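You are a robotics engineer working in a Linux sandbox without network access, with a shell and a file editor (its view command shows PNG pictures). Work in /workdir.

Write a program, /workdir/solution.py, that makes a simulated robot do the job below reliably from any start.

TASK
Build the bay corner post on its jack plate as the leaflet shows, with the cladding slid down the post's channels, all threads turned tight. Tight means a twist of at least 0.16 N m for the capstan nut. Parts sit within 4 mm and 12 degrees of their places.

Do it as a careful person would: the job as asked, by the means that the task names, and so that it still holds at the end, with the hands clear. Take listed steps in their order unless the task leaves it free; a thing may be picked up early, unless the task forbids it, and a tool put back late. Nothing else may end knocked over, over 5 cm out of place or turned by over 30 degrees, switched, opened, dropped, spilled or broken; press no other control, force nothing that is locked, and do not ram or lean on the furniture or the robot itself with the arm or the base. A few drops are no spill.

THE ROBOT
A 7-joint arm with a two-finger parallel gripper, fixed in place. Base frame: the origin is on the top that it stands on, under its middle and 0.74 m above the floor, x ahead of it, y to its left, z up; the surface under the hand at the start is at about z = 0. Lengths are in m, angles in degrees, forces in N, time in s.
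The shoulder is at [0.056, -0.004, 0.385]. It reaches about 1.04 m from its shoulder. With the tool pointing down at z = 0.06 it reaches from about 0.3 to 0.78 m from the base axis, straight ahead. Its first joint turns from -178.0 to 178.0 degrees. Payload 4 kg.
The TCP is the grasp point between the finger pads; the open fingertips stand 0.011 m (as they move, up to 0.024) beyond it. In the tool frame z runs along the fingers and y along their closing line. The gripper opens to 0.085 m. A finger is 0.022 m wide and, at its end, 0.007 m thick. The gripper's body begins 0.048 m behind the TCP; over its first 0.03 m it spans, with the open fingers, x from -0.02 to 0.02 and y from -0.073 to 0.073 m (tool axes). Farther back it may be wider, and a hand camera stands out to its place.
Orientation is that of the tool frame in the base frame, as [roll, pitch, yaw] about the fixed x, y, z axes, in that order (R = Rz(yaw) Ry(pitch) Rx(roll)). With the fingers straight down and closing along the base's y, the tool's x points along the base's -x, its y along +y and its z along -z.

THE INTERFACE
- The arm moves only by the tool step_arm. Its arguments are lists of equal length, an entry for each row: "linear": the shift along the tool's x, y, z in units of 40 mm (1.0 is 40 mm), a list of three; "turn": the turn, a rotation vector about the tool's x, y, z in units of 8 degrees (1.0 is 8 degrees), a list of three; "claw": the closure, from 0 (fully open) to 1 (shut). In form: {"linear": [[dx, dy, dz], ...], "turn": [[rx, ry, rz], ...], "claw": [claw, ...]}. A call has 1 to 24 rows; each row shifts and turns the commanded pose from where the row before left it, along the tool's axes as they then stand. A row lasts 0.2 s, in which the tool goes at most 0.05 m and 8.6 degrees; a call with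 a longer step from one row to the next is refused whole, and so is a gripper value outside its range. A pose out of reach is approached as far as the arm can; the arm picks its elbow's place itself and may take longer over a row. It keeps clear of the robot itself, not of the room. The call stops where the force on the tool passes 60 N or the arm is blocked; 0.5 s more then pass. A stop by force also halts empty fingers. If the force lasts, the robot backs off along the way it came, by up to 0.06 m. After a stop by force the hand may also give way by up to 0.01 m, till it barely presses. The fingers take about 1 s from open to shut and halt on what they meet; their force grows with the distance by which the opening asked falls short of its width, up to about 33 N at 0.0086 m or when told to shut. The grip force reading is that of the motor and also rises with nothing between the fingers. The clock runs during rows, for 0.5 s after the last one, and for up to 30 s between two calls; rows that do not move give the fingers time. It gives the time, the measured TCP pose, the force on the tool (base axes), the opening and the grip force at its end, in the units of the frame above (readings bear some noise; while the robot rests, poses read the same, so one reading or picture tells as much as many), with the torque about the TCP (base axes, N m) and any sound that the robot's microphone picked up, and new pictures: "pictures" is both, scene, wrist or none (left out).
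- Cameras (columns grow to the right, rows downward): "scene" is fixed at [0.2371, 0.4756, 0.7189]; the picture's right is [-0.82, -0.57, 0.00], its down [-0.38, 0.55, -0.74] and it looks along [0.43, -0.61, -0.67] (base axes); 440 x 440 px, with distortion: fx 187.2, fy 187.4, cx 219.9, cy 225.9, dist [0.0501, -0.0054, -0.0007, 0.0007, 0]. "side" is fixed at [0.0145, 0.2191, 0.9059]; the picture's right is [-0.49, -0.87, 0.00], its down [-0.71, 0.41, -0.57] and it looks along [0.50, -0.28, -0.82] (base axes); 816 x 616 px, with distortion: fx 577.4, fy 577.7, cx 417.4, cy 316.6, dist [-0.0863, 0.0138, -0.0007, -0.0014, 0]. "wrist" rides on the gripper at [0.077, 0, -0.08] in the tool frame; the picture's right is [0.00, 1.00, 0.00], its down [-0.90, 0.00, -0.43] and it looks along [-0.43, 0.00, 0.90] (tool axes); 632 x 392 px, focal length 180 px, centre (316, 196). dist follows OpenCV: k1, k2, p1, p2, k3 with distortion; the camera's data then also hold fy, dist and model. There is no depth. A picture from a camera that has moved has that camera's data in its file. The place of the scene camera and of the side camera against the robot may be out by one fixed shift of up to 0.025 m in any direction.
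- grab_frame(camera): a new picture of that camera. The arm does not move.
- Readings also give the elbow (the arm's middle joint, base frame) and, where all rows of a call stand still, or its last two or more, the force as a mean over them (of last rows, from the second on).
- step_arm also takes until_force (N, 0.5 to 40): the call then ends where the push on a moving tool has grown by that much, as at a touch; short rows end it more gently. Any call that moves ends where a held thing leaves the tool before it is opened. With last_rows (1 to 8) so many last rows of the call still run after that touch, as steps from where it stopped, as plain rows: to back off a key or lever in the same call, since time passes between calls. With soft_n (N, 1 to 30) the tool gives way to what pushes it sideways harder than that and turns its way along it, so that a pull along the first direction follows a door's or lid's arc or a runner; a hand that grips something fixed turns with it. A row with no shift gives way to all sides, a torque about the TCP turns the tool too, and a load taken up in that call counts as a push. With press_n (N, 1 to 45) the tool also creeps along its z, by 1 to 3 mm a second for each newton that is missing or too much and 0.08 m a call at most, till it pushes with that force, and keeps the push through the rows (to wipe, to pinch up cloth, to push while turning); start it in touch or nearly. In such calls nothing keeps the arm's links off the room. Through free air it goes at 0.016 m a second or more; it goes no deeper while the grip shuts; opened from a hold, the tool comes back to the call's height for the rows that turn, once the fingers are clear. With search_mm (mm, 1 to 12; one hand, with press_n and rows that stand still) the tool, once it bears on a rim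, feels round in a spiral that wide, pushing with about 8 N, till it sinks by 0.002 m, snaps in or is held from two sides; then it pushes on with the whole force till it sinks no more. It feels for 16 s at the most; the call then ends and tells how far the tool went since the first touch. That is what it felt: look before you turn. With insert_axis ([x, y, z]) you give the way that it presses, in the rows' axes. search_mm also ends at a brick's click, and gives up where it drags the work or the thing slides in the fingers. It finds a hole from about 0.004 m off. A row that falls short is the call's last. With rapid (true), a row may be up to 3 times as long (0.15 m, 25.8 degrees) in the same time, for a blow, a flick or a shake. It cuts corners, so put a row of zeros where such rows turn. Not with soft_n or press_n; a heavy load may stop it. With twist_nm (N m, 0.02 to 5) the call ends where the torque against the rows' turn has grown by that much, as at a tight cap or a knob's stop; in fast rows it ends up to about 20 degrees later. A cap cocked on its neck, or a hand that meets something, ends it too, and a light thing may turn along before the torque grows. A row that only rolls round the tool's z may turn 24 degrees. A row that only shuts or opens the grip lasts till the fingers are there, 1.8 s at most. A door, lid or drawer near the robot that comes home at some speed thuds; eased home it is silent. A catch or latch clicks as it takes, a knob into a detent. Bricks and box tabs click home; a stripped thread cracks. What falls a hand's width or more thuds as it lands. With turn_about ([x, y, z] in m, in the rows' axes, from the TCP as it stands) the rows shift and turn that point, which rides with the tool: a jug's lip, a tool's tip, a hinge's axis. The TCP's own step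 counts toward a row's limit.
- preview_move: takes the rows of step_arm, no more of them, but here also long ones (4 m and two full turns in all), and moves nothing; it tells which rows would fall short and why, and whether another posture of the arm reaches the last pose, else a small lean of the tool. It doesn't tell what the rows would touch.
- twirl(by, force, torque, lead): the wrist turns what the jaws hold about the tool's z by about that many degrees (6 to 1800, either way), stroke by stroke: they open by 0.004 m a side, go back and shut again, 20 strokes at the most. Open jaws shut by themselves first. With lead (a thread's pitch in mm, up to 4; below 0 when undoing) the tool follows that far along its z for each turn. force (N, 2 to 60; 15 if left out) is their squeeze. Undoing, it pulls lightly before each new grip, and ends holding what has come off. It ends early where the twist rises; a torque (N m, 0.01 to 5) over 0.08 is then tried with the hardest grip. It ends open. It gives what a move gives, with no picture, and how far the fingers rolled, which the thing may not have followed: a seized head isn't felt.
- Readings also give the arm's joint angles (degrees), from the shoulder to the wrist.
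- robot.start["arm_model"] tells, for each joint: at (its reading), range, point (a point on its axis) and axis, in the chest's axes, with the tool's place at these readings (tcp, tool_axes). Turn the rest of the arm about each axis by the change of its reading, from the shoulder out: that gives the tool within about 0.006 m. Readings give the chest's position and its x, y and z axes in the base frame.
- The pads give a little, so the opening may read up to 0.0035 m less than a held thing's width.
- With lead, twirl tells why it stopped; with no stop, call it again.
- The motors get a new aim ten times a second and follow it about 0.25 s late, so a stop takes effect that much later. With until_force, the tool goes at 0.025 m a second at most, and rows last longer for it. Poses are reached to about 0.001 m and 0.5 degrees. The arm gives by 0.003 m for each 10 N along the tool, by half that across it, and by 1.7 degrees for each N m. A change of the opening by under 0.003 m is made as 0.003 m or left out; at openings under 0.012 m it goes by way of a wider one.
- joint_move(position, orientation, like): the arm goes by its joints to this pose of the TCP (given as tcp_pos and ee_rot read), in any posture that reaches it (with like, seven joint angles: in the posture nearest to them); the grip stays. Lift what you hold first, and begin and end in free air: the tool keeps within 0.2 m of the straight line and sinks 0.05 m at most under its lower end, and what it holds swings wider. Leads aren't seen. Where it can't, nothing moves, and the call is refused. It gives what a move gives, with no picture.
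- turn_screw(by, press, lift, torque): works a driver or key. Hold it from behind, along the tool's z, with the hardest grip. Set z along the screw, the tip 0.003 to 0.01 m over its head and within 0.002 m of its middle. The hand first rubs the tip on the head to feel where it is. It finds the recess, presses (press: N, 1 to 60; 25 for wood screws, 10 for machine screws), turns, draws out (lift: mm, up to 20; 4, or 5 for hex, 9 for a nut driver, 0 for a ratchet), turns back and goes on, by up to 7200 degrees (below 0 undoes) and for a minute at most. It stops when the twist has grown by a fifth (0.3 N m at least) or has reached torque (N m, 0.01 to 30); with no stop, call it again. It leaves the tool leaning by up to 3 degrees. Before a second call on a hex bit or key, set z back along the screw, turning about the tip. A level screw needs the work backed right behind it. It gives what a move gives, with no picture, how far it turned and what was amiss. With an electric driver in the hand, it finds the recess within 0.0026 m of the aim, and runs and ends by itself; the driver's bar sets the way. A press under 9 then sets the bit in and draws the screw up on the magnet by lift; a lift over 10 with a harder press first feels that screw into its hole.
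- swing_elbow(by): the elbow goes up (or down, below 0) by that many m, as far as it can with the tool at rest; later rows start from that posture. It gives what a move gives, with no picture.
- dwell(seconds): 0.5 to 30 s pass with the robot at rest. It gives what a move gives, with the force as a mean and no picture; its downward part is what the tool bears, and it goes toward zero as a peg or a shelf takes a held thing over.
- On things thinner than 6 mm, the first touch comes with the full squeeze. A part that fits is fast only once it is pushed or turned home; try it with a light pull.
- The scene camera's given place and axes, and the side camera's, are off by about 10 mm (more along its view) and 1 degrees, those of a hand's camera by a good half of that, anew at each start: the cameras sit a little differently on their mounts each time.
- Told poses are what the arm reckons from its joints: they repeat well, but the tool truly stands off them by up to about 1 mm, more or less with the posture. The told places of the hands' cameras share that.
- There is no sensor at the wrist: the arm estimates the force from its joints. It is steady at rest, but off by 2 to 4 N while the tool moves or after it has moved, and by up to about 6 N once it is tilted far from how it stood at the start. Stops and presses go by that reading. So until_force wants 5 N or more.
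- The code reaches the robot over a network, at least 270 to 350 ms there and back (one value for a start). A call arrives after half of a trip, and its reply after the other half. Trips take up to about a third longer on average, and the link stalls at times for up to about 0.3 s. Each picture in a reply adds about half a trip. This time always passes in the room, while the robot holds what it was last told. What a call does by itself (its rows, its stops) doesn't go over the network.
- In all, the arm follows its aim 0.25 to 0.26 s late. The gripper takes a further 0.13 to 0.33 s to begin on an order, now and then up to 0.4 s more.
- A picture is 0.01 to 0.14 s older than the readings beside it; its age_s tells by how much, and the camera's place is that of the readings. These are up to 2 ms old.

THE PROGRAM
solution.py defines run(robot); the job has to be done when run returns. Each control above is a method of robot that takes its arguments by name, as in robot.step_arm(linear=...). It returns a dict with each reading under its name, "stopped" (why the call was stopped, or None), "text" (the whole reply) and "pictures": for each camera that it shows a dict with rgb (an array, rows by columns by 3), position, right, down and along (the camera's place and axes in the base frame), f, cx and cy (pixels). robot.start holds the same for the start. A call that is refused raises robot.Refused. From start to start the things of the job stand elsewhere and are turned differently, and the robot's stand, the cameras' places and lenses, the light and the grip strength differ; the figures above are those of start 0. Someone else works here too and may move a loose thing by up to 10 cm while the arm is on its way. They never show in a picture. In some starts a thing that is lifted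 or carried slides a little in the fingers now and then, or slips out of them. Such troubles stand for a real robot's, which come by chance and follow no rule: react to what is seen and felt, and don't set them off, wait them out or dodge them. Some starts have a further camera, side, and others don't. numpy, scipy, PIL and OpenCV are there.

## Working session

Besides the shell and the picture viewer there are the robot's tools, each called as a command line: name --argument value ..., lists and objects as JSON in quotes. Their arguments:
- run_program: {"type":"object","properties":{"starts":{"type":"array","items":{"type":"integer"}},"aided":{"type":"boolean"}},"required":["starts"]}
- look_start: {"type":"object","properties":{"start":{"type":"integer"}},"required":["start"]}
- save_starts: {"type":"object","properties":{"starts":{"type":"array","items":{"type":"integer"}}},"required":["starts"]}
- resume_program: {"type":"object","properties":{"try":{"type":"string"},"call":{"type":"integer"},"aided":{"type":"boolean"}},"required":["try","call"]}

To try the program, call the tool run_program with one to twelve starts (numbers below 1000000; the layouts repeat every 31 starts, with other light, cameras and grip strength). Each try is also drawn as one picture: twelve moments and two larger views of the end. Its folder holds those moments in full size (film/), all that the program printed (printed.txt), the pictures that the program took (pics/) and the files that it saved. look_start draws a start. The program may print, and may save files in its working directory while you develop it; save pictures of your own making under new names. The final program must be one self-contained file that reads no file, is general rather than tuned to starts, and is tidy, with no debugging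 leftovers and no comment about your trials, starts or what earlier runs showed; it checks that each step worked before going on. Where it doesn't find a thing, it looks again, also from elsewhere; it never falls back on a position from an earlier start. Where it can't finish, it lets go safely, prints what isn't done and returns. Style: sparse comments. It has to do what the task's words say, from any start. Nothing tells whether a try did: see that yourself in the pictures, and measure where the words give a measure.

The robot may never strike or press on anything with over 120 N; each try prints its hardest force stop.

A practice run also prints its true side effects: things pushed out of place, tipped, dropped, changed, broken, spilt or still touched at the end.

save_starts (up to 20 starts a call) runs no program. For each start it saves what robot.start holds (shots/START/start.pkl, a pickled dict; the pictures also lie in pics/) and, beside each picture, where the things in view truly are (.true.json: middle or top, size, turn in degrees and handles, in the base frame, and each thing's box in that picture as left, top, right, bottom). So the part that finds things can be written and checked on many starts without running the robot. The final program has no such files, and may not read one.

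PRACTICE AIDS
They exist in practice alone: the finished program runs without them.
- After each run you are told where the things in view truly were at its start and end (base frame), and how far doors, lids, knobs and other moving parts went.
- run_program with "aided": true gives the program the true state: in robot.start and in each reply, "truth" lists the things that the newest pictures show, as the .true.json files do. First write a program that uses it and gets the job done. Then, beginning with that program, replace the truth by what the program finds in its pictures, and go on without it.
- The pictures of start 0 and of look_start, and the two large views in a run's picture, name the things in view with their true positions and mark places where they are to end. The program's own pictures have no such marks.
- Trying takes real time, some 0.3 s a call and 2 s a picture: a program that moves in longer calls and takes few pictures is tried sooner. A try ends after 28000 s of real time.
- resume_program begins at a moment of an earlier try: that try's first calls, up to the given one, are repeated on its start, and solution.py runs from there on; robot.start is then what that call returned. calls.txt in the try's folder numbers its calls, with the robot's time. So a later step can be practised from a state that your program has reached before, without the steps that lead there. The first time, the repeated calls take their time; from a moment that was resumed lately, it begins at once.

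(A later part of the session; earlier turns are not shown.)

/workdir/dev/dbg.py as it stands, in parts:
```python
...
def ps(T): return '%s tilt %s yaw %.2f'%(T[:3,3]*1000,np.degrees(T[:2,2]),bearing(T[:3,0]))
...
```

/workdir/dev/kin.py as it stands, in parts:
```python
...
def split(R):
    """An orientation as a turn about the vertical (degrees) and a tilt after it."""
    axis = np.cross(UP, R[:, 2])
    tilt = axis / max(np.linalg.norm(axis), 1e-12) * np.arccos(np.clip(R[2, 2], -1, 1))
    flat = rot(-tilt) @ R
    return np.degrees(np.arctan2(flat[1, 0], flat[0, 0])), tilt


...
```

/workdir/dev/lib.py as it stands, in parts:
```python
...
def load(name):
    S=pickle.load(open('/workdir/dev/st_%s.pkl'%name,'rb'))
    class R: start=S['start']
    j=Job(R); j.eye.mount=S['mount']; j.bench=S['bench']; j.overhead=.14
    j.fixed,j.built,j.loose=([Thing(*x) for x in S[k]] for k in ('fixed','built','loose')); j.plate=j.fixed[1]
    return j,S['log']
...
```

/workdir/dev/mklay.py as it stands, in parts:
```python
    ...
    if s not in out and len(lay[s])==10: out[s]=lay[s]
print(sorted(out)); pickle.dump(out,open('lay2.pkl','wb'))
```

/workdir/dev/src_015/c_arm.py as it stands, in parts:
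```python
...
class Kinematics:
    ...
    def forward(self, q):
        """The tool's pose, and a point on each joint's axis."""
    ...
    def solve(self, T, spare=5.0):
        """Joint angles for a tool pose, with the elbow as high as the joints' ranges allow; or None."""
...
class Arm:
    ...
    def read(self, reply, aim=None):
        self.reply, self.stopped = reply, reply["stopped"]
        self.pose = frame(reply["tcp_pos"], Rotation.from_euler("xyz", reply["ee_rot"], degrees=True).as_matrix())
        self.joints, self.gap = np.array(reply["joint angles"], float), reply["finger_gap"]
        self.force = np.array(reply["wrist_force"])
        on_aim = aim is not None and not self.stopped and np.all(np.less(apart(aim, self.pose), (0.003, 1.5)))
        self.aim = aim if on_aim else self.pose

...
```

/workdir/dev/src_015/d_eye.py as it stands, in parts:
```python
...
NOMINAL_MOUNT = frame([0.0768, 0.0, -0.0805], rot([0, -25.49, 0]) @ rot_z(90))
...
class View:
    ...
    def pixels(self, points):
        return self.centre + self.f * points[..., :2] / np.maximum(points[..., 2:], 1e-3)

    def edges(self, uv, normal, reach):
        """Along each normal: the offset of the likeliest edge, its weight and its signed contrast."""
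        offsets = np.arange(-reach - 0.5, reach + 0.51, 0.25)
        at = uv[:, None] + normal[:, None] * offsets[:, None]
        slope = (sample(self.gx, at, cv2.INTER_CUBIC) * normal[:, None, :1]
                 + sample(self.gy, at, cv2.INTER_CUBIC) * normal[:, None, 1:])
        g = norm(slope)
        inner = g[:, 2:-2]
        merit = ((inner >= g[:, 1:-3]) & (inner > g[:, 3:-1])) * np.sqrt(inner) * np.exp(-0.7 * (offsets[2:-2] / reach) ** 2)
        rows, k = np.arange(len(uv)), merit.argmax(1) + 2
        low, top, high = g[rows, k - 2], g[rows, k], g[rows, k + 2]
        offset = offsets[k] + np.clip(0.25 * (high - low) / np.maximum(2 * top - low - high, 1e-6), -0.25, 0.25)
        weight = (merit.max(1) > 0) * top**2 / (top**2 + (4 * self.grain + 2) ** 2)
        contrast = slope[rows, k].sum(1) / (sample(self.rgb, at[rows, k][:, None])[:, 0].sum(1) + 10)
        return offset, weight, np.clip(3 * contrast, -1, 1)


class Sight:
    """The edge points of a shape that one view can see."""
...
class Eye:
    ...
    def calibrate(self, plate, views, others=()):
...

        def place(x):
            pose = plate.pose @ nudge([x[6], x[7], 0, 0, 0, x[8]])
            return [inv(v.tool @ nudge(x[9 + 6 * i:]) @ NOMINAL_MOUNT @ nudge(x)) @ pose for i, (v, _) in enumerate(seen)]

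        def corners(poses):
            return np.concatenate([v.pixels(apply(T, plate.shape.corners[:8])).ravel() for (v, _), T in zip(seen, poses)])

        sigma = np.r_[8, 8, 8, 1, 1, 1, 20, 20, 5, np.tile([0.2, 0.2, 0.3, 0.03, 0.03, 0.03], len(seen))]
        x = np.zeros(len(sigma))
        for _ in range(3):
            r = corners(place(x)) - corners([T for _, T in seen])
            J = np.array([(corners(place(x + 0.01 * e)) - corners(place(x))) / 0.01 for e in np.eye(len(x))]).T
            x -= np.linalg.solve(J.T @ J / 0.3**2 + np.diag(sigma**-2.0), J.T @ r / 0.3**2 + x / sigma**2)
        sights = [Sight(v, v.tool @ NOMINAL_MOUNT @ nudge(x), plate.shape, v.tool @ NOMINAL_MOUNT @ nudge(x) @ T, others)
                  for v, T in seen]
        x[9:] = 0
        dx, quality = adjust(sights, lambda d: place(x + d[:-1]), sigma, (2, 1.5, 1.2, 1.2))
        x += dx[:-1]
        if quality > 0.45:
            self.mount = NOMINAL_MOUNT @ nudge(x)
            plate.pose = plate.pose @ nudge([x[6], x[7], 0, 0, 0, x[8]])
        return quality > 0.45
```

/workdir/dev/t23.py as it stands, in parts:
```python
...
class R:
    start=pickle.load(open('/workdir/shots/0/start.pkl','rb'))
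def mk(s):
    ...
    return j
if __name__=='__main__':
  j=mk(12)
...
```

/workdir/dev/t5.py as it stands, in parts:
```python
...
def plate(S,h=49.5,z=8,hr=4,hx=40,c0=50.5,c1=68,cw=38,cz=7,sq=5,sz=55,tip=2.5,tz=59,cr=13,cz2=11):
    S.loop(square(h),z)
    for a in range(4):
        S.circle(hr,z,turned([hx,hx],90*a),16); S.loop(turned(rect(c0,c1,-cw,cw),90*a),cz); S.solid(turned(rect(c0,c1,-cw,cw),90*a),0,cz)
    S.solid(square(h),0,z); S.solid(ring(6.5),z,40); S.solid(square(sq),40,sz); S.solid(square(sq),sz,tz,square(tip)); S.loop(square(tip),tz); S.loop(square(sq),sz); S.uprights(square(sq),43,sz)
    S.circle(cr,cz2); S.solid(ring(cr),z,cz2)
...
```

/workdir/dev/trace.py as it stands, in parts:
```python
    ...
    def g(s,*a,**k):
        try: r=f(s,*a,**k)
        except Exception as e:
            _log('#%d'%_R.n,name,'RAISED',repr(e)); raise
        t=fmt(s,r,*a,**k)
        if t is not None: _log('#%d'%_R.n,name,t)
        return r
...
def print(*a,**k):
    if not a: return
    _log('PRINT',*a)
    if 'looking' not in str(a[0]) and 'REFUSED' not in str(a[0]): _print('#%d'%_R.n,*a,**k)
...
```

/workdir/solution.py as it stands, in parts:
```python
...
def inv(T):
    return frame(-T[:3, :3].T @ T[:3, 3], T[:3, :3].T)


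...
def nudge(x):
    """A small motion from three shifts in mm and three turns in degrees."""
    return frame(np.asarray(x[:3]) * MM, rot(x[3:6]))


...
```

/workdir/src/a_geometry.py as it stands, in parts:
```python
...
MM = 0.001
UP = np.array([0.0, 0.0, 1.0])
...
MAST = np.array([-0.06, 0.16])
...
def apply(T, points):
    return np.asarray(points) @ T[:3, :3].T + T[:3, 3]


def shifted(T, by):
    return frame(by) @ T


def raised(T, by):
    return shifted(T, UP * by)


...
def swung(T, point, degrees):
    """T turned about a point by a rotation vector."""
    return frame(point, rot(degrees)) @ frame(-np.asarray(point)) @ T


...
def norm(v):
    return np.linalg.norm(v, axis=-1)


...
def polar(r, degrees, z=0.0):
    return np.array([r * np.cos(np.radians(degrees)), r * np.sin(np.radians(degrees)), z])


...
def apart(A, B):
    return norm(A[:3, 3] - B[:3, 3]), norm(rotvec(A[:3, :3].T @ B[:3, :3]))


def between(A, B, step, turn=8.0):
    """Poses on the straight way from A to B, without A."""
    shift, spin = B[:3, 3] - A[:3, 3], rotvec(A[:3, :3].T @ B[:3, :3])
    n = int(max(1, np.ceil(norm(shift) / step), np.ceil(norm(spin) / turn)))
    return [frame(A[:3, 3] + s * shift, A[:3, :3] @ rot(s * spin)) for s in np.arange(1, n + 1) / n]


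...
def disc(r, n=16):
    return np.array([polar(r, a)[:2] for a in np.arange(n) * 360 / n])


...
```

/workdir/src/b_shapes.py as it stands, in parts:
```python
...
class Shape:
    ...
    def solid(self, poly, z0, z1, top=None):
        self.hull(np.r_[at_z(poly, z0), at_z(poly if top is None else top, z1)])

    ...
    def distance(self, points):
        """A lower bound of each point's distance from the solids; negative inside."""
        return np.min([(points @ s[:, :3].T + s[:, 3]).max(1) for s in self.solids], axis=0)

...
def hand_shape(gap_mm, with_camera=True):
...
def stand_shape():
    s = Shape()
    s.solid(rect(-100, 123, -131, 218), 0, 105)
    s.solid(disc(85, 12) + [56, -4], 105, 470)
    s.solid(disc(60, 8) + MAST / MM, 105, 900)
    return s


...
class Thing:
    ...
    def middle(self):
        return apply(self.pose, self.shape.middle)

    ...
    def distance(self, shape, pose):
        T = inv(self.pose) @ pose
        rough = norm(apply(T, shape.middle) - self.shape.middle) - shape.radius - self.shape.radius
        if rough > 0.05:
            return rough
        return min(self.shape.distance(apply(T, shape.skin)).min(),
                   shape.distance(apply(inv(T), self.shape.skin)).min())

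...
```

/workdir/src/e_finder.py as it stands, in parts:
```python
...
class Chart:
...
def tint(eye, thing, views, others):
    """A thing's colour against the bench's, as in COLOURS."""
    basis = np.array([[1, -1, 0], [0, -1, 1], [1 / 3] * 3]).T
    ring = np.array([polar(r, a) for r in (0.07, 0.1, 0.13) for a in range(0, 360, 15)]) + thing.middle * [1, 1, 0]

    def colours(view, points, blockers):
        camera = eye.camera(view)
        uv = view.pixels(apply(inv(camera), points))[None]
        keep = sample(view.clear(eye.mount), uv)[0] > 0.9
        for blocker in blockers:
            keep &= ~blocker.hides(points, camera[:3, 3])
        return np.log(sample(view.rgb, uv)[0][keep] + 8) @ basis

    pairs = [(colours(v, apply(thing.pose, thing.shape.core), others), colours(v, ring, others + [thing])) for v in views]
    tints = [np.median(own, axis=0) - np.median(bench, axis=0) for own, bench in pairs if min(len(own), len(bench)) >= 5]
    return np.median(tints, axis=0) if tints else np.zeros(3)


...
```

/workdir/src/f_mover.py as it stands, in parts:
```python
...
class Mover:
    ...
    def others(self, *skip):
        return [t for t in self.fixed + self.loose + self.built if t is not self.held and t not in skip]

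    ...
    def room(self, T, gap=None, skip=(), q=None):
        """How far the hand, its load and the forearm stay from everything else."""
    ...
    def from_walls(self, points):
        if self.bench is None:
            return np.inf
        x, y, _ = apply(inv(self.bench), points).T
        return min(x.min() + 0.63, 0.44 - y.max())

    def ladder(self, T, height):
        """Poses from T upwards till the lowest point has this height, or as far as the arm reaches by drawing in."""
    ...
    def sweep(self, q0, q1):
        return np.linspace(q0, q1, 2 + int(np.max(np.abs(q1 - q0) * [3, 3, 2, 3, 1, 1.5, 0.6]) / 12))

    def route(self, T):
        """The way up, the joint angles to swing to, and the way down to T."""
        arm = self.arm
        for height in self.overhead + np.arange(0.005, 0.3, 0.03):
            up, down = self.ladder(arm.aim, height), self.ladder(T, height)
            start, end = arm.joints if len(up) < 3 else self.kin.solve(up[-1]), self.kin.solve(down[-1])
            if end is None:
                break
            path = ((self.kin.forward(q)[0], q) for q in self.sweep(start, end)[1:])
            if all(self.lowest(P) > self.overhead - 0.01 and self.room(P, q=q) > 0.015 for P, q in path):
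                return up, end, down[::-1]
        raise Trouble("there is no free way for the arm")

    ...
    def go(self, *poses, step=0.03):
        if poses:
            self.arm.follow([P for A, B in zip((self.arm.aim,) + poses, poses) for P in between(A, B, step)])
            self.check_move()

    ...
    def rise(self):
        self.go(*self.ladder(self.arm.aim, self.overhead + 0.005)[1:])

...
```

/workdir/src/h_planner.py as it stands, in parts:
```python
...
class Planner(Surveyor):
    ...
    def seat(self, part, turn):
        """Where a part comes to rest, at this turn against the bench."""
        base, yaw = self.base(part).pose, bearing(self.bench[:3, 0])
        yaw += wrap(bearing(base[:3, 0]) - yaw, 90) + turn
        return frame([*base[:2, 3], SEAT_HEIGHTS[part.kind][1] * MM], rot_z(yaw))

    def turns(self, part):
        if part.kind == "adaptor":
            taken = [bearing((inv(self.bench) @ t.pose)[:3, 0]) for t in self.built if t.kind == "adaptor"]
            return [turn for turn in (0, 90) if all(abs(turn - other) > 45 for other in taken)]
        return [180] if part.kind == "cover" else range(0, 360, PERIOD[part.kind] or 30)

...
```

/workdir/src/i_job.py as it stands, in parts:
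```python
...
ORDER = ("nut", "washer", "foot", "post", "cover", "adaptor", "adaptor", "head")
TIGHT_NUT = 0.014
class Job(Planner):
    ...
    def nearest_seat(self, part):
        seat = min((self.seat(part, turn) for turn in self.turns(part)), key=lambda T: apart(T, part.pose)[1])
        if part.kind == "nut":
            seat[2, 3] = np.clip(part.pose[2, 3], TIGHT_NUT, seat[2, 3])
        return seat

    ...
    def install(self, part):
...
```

```bash
cd /workdir; cp -r src dev/src_023; python3 - <<'EOF'
import re
def sub(f,a,b):
    s=open(f).read(); assert s.count(a)==1,(f,a,s.count(a)); open(f,'w').write(s.replace(a,b))
sub('src/b_shapes.py','''    s.solid(disc(60, 8) + MAST / MM, 105, 900)
''','''    s.solid(disc(58, 12) + MAST / MM, 105, 130)
    s.solid(disc(44, 12) + MAST / MM, 130, 900)
''')
EOF
cat > dev/t37.py <<'EOF'
"kinematic dry run of whole jobs: t37.py part(0/1) seeds"
from lib import *
lay=pickle.load(open('lay2.pkl','rb'))
START=pickle.load(open('/workdir/shots/0/start.pkl','rb'))
class R:
    start=START
    class Refused(Exception): pass
class FakeArm:
    def __init__(s,j):
        s.j=j; s.kin=j.kin; s.aim=s.pose=j.arm.pose; s.joints=j.arm.joints; s.gap=.085; s.stopped=None; s.bad=0; s.tight=1
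    def follow(s,poses,**k):
        for P in poses:
            q=s.kin.solve(P,1.0)
            if q is None: s.bad+=1
            else: s.joints=q
            s.aim=s.pose=P
        return True
    def line(s,T,step=.03,**k): return s.follow(between(s.aim,T,step))
    def settle(s,*a): pass
    def swing(s,T,q): s.aim=s.pose=T; s.joints=q; return True
    def open_to(s,g): s.gap=s.j.want-.001 if g==0 else min(g,.085)
class Dry(Job):
    def picture(s): return None
    def confirm(s,*a): return True
    def strays(s,*a): return []
    def check_grip(s,v): pass
    def track(s,*a): pass
    def pick(s,part,pose,grasp,play): s.want=grasp.width; s.picks+=1; super().pick(part,pose,grasp,play)
    def screw(s,n): n.pose=raised(n.pose,TIGHT_NUT-n.pose[2,3])
    def look_back(s,part):
        s.go(raised(s.arm.aim,.04)); s.rise()
        if part.kind!='nut': part.pose=s.nearest_seat(part)
def one(s,seed):
    j=Dry(R); j.arm=FakeArm(j); j.picks=0; th=[Thing(*x) for x in lay[s]]; j.overhead=.14
    j.plate=[t for t in th if t.kind=='plate'][0]; j.bench=j.plate.pose; j.fixed+=[j.plate]+[t for t in th if t.kind=='leaflet']
    j.loose=[t for t in th if t.kind in ORDER]; parts=sorted(j.loose,key=lambda t:ORDER.index(t.kind))
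    rng=np.random.default_rng([s,seed])
    if seed:
        for p in parts:
            for _ in range(30):
                P=swung(p.pose,p.middle,UP*rng.uniform(-40,40)); P=shifted(P,polar(rng.uniform(.04,.1),rng.uniform(0,360)))
                if min(t.distance(p.shape,P) for t in j.others(p))>.012: p.pose=P; break
    msg=''
    for p in parts:
        try: j.install(p)
        except Trouble as e:
            msg+=' FAIL %s %s at %s (r %.2f) held %s;'%(p.kind,e,np.round(p.middle[:2],3),norm(p.middle[:2]-[.056,0]),bool(j.held))
            j.held=None; j.arm.gap=.085; j.arm.swing(j.kin.tool,j.kin.at)
            p.pose=j.seat(p,j.turns(p)[0]); p.pose[2,3]-=.012*(p.kind=='nut'); j.loose.remove(p); j.built.append(p)
    return j,msg
if __name__=='__main__':
  for s in sorted(lay)[int(sys.argv[1])::2]:
    for seed in map(int,sys.argv[2].split(',')):
        j,msg=one(s,seed)
        if msg or j.arm.bad or j.picks>11: print(s,seed,'picks',j.picks,'bad',j.arm.bad,msg,flush=True)
EOF
cd dev; export OMP_NUM_THREADS=1 OPENBLAS_NUM_THREADS=1; time (python3 t37.py 0 0,1,2 > a.txt 2>&1 & python3 t37.py 1 0,1,2 > b.txt 2>&1; wait); cat a.txt b.txt
```

```text
6 1 picks 8 bad 0  FAIL cover the cover cannot be gripped at [0.93 0.45] (r 0.98) held False;
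20 0 picks 8 bad 0  FAIL nut there is no free way for the arm at [0.5  0.11] (r 0.46) held False;
20 1 picks 8 bad 0  FAIL nut there is no free way for the arm at [0.59 0.1 ] (r 0.54) held False;
20 2 picks 8 bad 0  FAIL nut there is no free way for the arm at [0.53 0.04] (r 0.48) held False;
30 0 picks 8 bad 0  FAIL cover there is no free way for the arm at [-0.02  0.27] (r 0.28) held False;
19 2 picks 9 bad 1 
real	2m3.985s
user	3m43.746s
sys	0m0.311s
```

```bash
cd /workdir/dev; cat > t38.py <<'EOF'
import t37
from t37 import *
rt=Dry.route
def route(j,T):
    try: return rt(j,T)
    except Trouble:
        print('no route to',ps(T))
        for h in .14+np.arange(.005,.3,.09):
            up,down=j.ladder(j.arm.aim,h),j.ladder(T,h)
            s,e=j.kin.solve(up[-1]),j.kin.solve(down[-1])
            print(round(h,3),s,e,down[-1][:3,3])
            print('   ',np.array([j.room(j.kin.forward(q)[0],q=q) for q in j.sweep(s,e)])*1000)
        P=down[0]; H=hand_shape(round(j.arm.gap*1000)); print('walls',j.from_walls(apply(P,H.corners)),[(t.kind,round(t.distance(H,P),3)) for t in j.others()])
        raise
Dry.route=route
one(int(sys.argv[1]),int(sys.argv[2]))
EOF
python3 t38.py 30 0; python3 t38.py 20 0
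```

```text
no route to [-23.32 244.4  161.03] tilt [ -2.73 -19.41] yaw 82.00
0.145 [ 52.24  30.2    0.   114.76  -0.    35.04  37.76] [ 90.53  33.46 -14.36 123.17   0.79  42.88 -22.55] [-0.02  0.24  0.16]
    [13.55  7.3   3.64 29.8  46.4  64.48 56.5  40.84 36.23 30.03 13.11]
0.235 [ 52.24  22.79  -0.   110.41  -0.    46.79  37.76] [ 72.8   24.49 -37.47 118.09   6.18  60.22 -31.94] [-0.02  0.24  0.25]
    [55.27 57.59 71.34 93.3  78.85 53.37 31.67 10.64]
0.325 [ 52.24  15.46   0.   101.57  -0.    62.97  37.76] [ 52.22  21.67 -64.78 109.47   8.04  77.8  -39.07] [-0.02  0.24  0.34]
    [ 60.8  140.94 141.75 124.48 107.26  96.39  81.48  66.49  47.39  33.27  18.96   5.4 ]
0.415 [52.24 11.45 -0.   89.49 -0.   79.06 37.76] [ 43.1   17.74 -75.7   97.73   4.88  93.83 -38.91] [-0.02  0.24  0.43]
    [124.89 108.26  95.6   87.11  82.87  82.79  86.64  85.05  69.47  55.28  43.46  30.06  17.18   3.2 ]
walls 0.23286986999476467 [('stand', np.float64(0.015)), ('plate', np.float64(0.174)), ('leaflet', np.float64(0.227)), ('adaptor', np.float64(0.44)), ('adaptor', np.float64(0.394)), ('cover', np.float64(0.028)), ('head', np.float64(0.605)), ('nut', np.float64(0.237)), ('washer', np.float64(0.234)), ('foot', np.float64(0.184)), ('post', np.float64(0.159))]
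no route to [504.   112.   164.28] tilt [0. 0.] yaw -6.00
0.145 [ -47.81   28.09   -0.     91.8    -0.     60.11 -132.29] [ 14.16  37.92  -0.   102.7   -0.    39.37 -20.16] [0.5  0.11 0.16]
    [12.29 11.53 13.08 16.93 23.06 31.44 42.02 47.33 55.32 68.48 63.64 52.12 63.73 62.47 55.15 42.29 34.97]
0.235 [ -47.81   28.09   -0.     91.8    -0.     60.11 -132.29] [ 14.16  29.32  -0.    97.4   -0.    53.28 -20.16] [0.5  0.11 0.25]
    [ 12.29  12.56  14.99  19.56  26.25  35.01  45.81  51.18  59.08  72.03  83.62  69.51  78.94  89.96 104.57 104.59 101.41]
0.325 [ -47.81   24.91    0.     86.1    -0.     68.99 -132.29] [ 14.16  23.31  -0.    88.64  -0.    68.05 -20.16] [0.5  0.11 0.34]
    [ 12.29  12.66  15.18  19.83  26.57  35.38  46.2   51.58  59.47  72.39  63.27  96.99 121.   141.   156.64 160.26 157.22]
0.415 [ -47.81   22.04    0.     73.64   -0.     84.32 -132.29] [ 14.16  20.27   0.    76.27  -0.    83.46 -20.16] [0.5  0.11 0.43]
    [ 12.27  12.65  15.17  19.81  26.56  35.36  46.18  51.56  59.46  72.38  83.94 100.12  98.76  89.24  83.41  81.51  83.68]
walls 0.23024121863608324 [('stand', np.float64(0.289)), ('plate', np.float64(0.072)), ('leaflet', np.float64(0.101)), ('washer', np.float64(0.226)), ('foot', np.float64(0.236)), ('post', np.float64(0.23)), ('adaptor', np.float64(0.037)), ('adaptor', np.float64(0.204)), ('cover', np.float64(0.035)), ('head', np.float64(0.219)), ('nut', np.float64(0.096))]
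```

```bash
cd /workdir; python3 - <<'EOF'
def sub(f,a,b):
    s=open(f).read(); assert s.count(a)==1,(f,a,s.count(a)); open(f,'w').write(s.replace(a,b))
sub('src/f_mover.py','''    def route(self, T):
        """The way up, the joint angles to swing to, and the way down to T."""
        arm = self.arm
        for height in self.overhead + np.arange(0.005, 0.3, 0.03):
            up, down = self.ladder(arm.aim, height), self.ladder(T, height)
            start, end = arm.joints if len(up) < 3 else self.kin.solve(up[-1]), self.kin.solve(down[-1])
            if end is None:
                break
''','''    def lead_out(self, T, height, aside):
        """The ladder from T, and in a tight spot also a level step into the open."""
        def room(P):
            q = self.kin.solve(P)
            return -1.0 if q is None else self.room(P, q=q)

        poses = self.ladder(T, height)
        if aside and room(poses[-1]) < 0.03:
            poses.append(max([poses[-1]] + [shifted(poses[-1], polar(aside, a)) for a in range(0, 360, 30)], key=room))
        return poses

    def route(self, T):
        """The way up, the joint angles to swing to, and the way down to T."""
        arm, heights = self.arm, self.overhead + np.arange(0.005, 0.3, 0.03)
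        for height, aside in [(h, 0) for h in heights] + [(h, 0.05) for h in heights[2:]]:
            up, down = self.lead_out(arm.aim, height, aside), self.lead_out(T, height, aside)
            start = arm.joints if apart(up[0], up[-1])[0] < 0.03 else self.kin.solve(up[-1])
            end = self.kin.solve(down[-1])
            if end is None:
                break
''')
EOF
cd dev; export OMP_NUM_THREADS=1 OPENBLAS_NUM_THREADS=1; time (python3 t37.py 0 0,1,2,3,4,5,6,7,8,9 > a.txt 2>&1 & python3 t37.py 1 0,1,2,3,4,5,6,7,8,9 > b.txt 2>&1; wait); cat a.txt b.txt
```

```text
6 1 picks 8 bad 0  FAIL cover the cover cannot be gripped at [0.93 0.45] (r 0.98) held False;
17 5 picks 7 bad 0  FAIL foot the foot cannot be gripped at [0.93 0.36] (r 0.94) held False;
17 9 picks 7 bad 0  FAIL foot the foot cannot be gripped at [0.87 0.36] (r 0.90) held False;
19 2 picks 9 bad 1 
19 5 picks 9 bad 1 
real	6m24.840s
user	12m28.962s
sys	0m1.056s
```

```bash
cd /workdir; python3 - <<'EOF'
def sub(f,a,b):
    s=open(f).read(); assert s.count(a)==1,(f,a,s.count(a)); open(f,'w').write(s.replace(a,b))
sub('src/d_eye.py','''        merit = ((inner >= g[:, 1:-3]) & (inner > g[:, 3:-1])) * np.sqrt(inner) * np.exp(-0.7 * (offsets[2:-2] / reach) ** 2)
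''','''        peaks = (inner >= g[:, 1:-3]) & (inner > g[:, 3:-1])
        merit = peaks * np.sqrt(inner) * np.exp(-0.7 * (offsets[2:-2] / reach) ** 2)
''')
sub('src/d_eye.py','''        def place(x):
            pose = plate.pose @ nudge([x[6], x[7], 0, 0, 0, x[8]])
            return [inv(v.tool @ nudge(x[9 + 6 * i:]) @ NOMINAL_MOUNT @ nudge(x)) @ pose for i, (v, _) in enumerate(seen)]

        def corners(poses):
            return np.concatenate([v.pixels(apply(T, plate.shape.corners[:8])).ravel() for (v, _), T in zip(seen, poses)])
''','''        # The unknowns: the mount (6), the plate's place and turn (3), and the arm's own error in each view (6).
        def place(x):
            pose, mount = plate.pose @ nudge([x[6], x[7], 0, 0, 0, x[8]]), NOMINAL_MOUNT @ nudge(x)
            return [inv(v.tool @ nudge(x[9 + 6 * i:]) @ mount) @ pose for i, (v, _) in enumerate(seen)]

        def corners(poses):
            return np.ravel([v.pixels(apply(T, plate.shape.corners[:8])) for (v, _), T in zip(seen, poses)])
''')
sub('src/d_eye.py','''        sights = [Sight(v, v.tool @ NOMINAL_MOUNT @ nudge(x), plate.shape, v.tool @ NOMINAL_MOUNT @ nudge(x) @ T, others)
                  for v, T in seen]
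''','''        mount = NOMINAL_MOUNT @ nudge(x)
        sights = [Sight(v, v.tool @ mount, plate.shape, v.tool @ mount @ T, others) for v, T in seen]
''')
sub('src/e_finder.py','''    pairs = [(colours(v, apply(thing.pose, thing.shape.core), others), colours(v, ring, others + [thing])) for v in views]
    tints = [np.median(own, axis=0) - np.median(bench, axis=0) for own, bench in pairs if min(len(own), len(bench)) >= 5]
''','''    core = apply(thing.pose, thing.shape.core)
    pairs = [(colours(v, core, others), colours(v, ring, others + [thing])) for v in views]
    tints = [np.median(own, 0) - np.median(bench, 0) for own, bench in pairs if min(len(own), len(bench)) >= 5]
''')
import glob
for i,f in enumerate(sorted(glob.glob('src/*.py'))):
    s=open(f).read().strip('\n')+'\n'
    open(f,'w').write(('\n\n' if i else '')+s)
EOF
dev/build.sh; awk 'length>120{print FILENAME": "FNR": "length}' solution.py; python3 -m pyflakes solution.py 2>&1 | head; python3 - <<'EOF'
import re,ast
s=open('/workdir/solution.py').read()
t=ast.parse(s)
names=[n.name for n in ast.walk(t) if isinstance(n,(ast.FunctionDef,ast.ClassDef))]+[x.id for n in t.body if isinstance(n,ast.Assign) for x in ast.walk(n.targets[0]) if isinstance(x,ast.Name)]
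print([n for n in set(names) if len(re.findall(r'\b'+n+r'\b',s))<2])
EOF
grep -n "others=()" solution.py; dev/build.sh dbg.py trace.py
```

```text
python3.13: No module named pyflakes
['__len__', 'run']
558:    def __init__(self, view, camera, shape, pose, others=()):
624:    def fit(self, shape, pose, views, sigma, others=(), reaches=(3, 2, 1.5, 1.2, 1.2), pivot=None):
638:    def search(self, shape, poses, views, span, step, others=(), axes=((1, 0, 0), (0, 1, 0))):
657:    def calibrate(self, plate, views, others=()):
```

run_program --starts '[30,61]' --aided true

```text
start 30: the program ran to its end; ended at 1498 s after 515 calls; force stops 0; side effects: none; picture: runs/024_start30/film.png
truly, at the start (base frame, m): thrust washer middle [0.465, 0.37, 0.004], turned -92.0 degrees; post foot middle [0.129, 0.307, 0.015], turned 90.0 degrees; corner post middle [0.163, 0.425, 0.055], turned 132.0 degrees; frame adaptor middle [0.57, 0.416, 0.055], turned 73.0 degrees; frame adaptor middle [0.534, 0.304, 0.055], turned 1.0 degrees; corner cover middle [-0.02, 0.268, 0.055], turned 172.0 degrees; post head middle [0.738, 0.298, 0.02], turned -2.0 degrees; capstan nut middle [0.33, 0.485, 0.009], turned 107.0 degrees; leaflet middle [0.199, 0.655, 0.133], turned 6.0 degrees; jack plate middle [0.3, 0.31, 0.03], turned 0.0 degrees
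truly, at the end (base frame, m): thrust washer middle [0.3, 0.31, 0.036], turned -54.0 degrees; post foot middle [0.3, 0.31, 0.055], turned 180.0 degrees; corner post middle [0.299, 0.31, 0.101], turned 179.0 degrees; frame adaptor middle [0.299, 0.342, 0.101], turned 89.0 degrees; frame adaptor middle [0.331, 0.309, 0.101], turned -1.0 degrees; corner cover middle [0.295, 0.305, 0.101], turned 179.0 degrees; post head middle [0.299, 0.31, 0.158], turned -1.0 degrees; capstan nut middle [0.3, 0.31, 0.023], turned 164.0 degrees; jack plate middle [0.3, 0.31, 0.03], turned -1.0 degrees; leaflet middle [0.199, 0.655, 0.133], turned 6.0 degrees
#513 The post is built.

start 61: the program ran to its end; ended at 635 s after 229 calls; force stops 0; side effects: none; picture: runs/024_start61/film.png
truly, at the start (base frame, m): thrust washer middle [0.465, 0.37, 0.004], turned -92.0 degrees; post foot middle [0.129, 0.307, 0.015], turned 90.0 degrees; corner post middle [0.163, 0.425, 0.055], turned 132.0 degrees; frame adaptor middle [0.57, 0.416, 0.055], turned 73.0 degrees; frame adaptor middle [0.534, 0.304, 0.055], turned 1.0 degrees; corner cover middle [-0.02, 0.268, 0.055], turned 172.0 degrees; post head middle [0.739, 0.298, 0.02], turned -2.0 degrees; capstan nut middle [0.33, 0.484, 0.009], turned 107.0 degrees; jack plate middle [0.3, 0.31, 0.03], turned 0.0 degrees
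truly, at the end (base frame, m): thrust washer middle [0.301, 0.31, 0.036], turned -32.0 degrees; post foot middle [0.3, 0.31, 0.055], turned 180.0 degrees; corner post middle [0.301, 0.309, 0.101], turned 180.0 degrees; frame adaptor middle [0.301, 0.341, 0.101], turned 90.0 degrees; frame adaptor middle [0.333, 0.309, 0.101], turned -1.0 degrees; corner cover middle [0.296, 0.304, 0.101], turned 179.0 degrees; post head middle [0.301, 0.31, 0.158], turned -1.0 degrees; capstan nut middle [0.3, 0.31, 0.023], turned 104.0 degrees; jack plate middle [0.3, 0.31, 0.03], turned -1.0 degrees; leaflet middle [0.199, 0.655, 0.133], turned 6.0 degrees
#227 The post is built.
```

```bash
cd /workdir; grep -E "PRINT|RAISED|refind|find_on_stack|plan_shifting|insert .*False|REFUSED" runs/024_start30/dbg.txt | cut -c1-170; for s in 3 27 9 19; do echo == $s; grep -E "PRINT|refind|find_on_stack|plan_shifting|insert .*False|REFUSED" runs/023_start$s/dbg.txt | cut -c1-150; done
```

```text
#48 insert RAISED Lost('the nut slipped out of the fingers')
PRINT the nut slipped out of the fingers; looking for it
#60 find_on_stack nut False m0.01 [  5.6   14.78 143.36] tilt [-0.09 -0.16] yaw -0.02 ERR [  0.  -65.5 137.2] tilt 0/16
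#70 refind nut [ 4.43 77.36  6.24] tilt [ 3.36 13.74] yaw -0.37
#103 pick RAISED Lost('the washer has moved')
PRINT the washer has moved; looking for it
#122 refind washer [160.93 -20.43   0.68] tilt [7.12 4.36] yaw -0.25
#225 insert RAISED Lost('the adaptor slipped out of the fingers')
PRINT the adaptor slipped out of the fingers; looking for it
#249 refind adaptor [154.8    7.15   0.08] tilt [ 0.04 -0.03] yaw 0.21
#259 insert RAISED Lost('the adaptor slipped out of the fingers')
PRINT the adaptor slipped out of the fingers; looking for it
#295 refind adaptor [209.8    8.29  43.46] tilt [46.43 33.57] yaw -154.36
#295 plan_shifting adaptor lean 49 w 54 play 16 goal [ 229.55 -204.32    0.  ] tilt [0. 0.] yaw 140.02
#308 stand RAISED Lost('the adaptor slipped out of the fingers')
PRINT the adaptor slipped out of the fingers; looking for it
#330 refind adaptor [ 248.68 -181.41  -20.56] tilt [43.29 37.54] yaw 20.19
#330 plan_shifting adaptor lean 59 w 54 play 16 goal [ 229.53 -163.44    0.  ] tilt [0. 0.] yaw -139.98
#373 plan_shifting adaptor lean 39 w 54 play 16 goal [ 235.06 -194.75    0.  ] tilt [0. 0.] yaw 160.02
#387 stand RAISED Lost('the adaptor slipped out of the fingers')
PRINT the adaptor slipped out of the fingers; looking for it
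#413 refind adaptor [231.01  31.8   43.43] tilt [18.25 54.31] yaw 176.94
#413 plan_shifting adaptor lean 39 w 54 play 16 goal [ 235.06 -194.75    0.  ] tilt [0. 0.] yaw 160.02
#446 insert RAISED Lost('the adaptor slipped out of the fingers')
PRINT the adaptor slipped out of the fingers; looking for it
#470 refind adaptor [ 235.78 -194.86    0.06] tilt [ 0.04 -0.03] yaw 160.05
PRINT The post is built.
== 3
#28 plan_shifting nut lean 30 w 44 play 16 goal [497.94 118.91   0.  ] tilt [0. 0.] yaw -129.83
PRINT the nut slipped out of the fingers; looking for it
#75 refind nut [506.19 121.9   -1.3 ] tilt [0. 0.] yaw 90.19
PRINT the adaptor slipped out of the fingers; looking for it
#232 refind adaptor [ 89.66 128.74 -20.86] tilt [-47.96  31.35] yaw -0.05
#232 plan_shifting adaptor lean 59 w 54 play 16 goal [-192.61   63.82    0.  ] tilt [0. 0.] yaw -89.83
PRINT the adaptor slipped out of the fingers; looking for it
#266 refind adaptor [-222.12   -2.73  -20.08] tilt [ -4.74 -57.1 ] yaw 174.84
#266 plan_shifting adaptor lean 29 w 54 play 16 goal [-211.57  -75.01    0.  ] tilt [0. 0.] yaw -69.83
PRINT the adaptor slipped out of the fingers; looking for it
#333 find_on_stack adaptor False m0.19 [ 42.53  51.55 173.12] tilt [-0.3 -0.3] yaw 62.41 ERR [ 79.8 -25.2 127.3] tilt 0/180
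#341 refind adaptor [52.2  65.59  0.15] tilt [-0.    0.06] yaw 55.53
PRINT the head slipped out of the fingers; looking for it
#391 refind head [326.82  17.7    0.04] tilt [-0.    0.02] yaw 90.42
PRINT the head slipped out of the fingers; looking for it
#421 refind head [327.46  17.8    0.27] tilt [-0.01  0.02] yaw 176.30
PRINT The post is built.
== 27
#28 plan_shifting nut lean 10 w 44 play 16 goal [   9.25 -230.79    0.  ] tilt [0. 0.] yaw -45.15
PRINT the nut slipped out of the fingers; looking for it
#79 refind nut [  10.15 -230.73   -0.64] tilt [ 0. -0.] yaw -45.14
PRINT the nut slipped out of the fingers; looking for it
#112 refind nut [  12.1  -228.24   -0.39] tilt [ 0. -0.] yaw -45.14
PRINT the washer has moved; looking for it
#157 find_on_stack washer False m0.00 [113.04   0.46  -0.05] tilt [ 0.01 -0.02] yaw -0.02 ERR [ -5.6 -66.   -0.1] tilt 0/0
#165 refind washer [162.61  43.51   0.29] tilt [5.9  2.14] yaw -45.30
PRINT the cover slipped out of the fingers; looking for it
#264 refind cover [-38.32 140.14  37.03] tilt [-56.55  -9.22] yaw -143.33
#264 plan_shifting cover lean 19 w 10 play 16 goal [ -76.62 -223.84    0.  ] tilt [0. 0.] yaw 174.85
PRINT the cover slipped out of the fingers; looking for it
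#308 refind cover [   6.77 -284.65   38.01] tilt [-11.35  56.16] yaw -151.14
#308 plan_shifting cover lean 49 w 10 play 16 goal [  10.52 -238.1     0.  ] tilt [0. 0.] yaw 54.85
PRINT the cover slipped out of the fingers; looking for it
#346 refind cover [-216.92   15.01   38.81] tilt [ 47.05 -32.7 ] yaw 105.51
#346 plan_shifting cover lean 59 w 10 play 16 goal [ -88.02 -233.36    0.  ] tilt [0. 0.] yaw -5.15
PRINT the cover slipped out of the fingers; looking for it
#373 refind cover [-137.11 -399.59   -1.38] tilt [18.69 54.16] yaw 161.14
#373 plan_shifting cover lean 120 w 10 play 16 goal [ -76.64 -233.39    0.  ] tilt [0. 0.] yaw 94.85
PRINT the cover has moved; looking for it
#421 refind cover [ -76.03 -219.53   -0.31] tilt [0.43 0.02] yaw 106.70
PRINT The post is built.
== 9
PRINT the nut has moved; looking for it
#53 refind nut [303.03 -73.6   -0.64] tilt [ 0. -0.] yaw 135.05
PRINT the nut slipped out of the fingers; looking for it
#76 find_on_stack nut False m0.00 [ 23.53   1.93 142.98] tilt [-0.05 -0.08] yaw 121.44 ERR [ 24.8  25.7 133.8] tilt 0/3
#86 refind nut [58.74  2.63 10.25] tilt [3.18 2.59] yaw 134.99
PRINT the foot slipped out of the fingers; looking for it
#171 refind foot [ 18.87 118.11   0.37] tilt [-0.01  0.01] yaw 174.27
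PRINT the cover slipped out of the fingers; looking for it
#262 refind cover [-294.19  -27.41   37.59] tilt [ 27.7  -50.16] yaw 142.06
#262 plan_shifting cover lean 19 w 10 play 16 goal [  39.95 -213.05    0.  ] tilt [0. 0.] yaw -144.97
PRINT The post is built.
== 19
#30 plan_shifting nut lean 40 w 44 play 16 goal [  69.15 -259.72    0.  ] tilt [0. 0.] yaw -19.94
PRINT the nut slipped out of the fingers; looking for it
#62 refind nut [375.42  14.     0.24] tilt [2.87 1.06] yaw 0.22
#62 plan_shifting nut lean 30 w 44 play 16 goal [  69.15 -259.72    0.  ] tilt [0. 0.] yaw 0.06
PRINT the nut slipped out of the fingers; looking for it
#92 refind nut [ 345.46 -174.15   -0.71] tilt [ 0. -0.] yaw 0.08
#92 plan_shifting nut lean 10 w 44 play 16 goal [  69.15 -259.72    0.  ] tilt [0. 0.] yaw 0.06
PRINT the nut slipped out of the fingers; looking for it
#135 find_on_stack nut True m0.74 [-0.78  0.25 26.92] tilt [0.25 0.5 ] yaw -0.03 ERR [0.4 0.1 0.8] tilt 1/0
PRINT the cover slipped out of the fingers; looking for it
#262 refind cover [-141.98    0.31   37.17] tilt [ 21.05 -53.29] yaw -43.13
#262 plan_shifting cover lean 19 w 10 play 16 goal [-192.41  111.16    0.  ] tilt [0. 0.] yaw 120.06
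PRINT REFUSED joint_move {'position': [0.24665074220485686, 0.3263411876059168, 0.2893780307758316], 'orientation': [-179.90847543204248, -29.94693321
PRINT The post is built.
```

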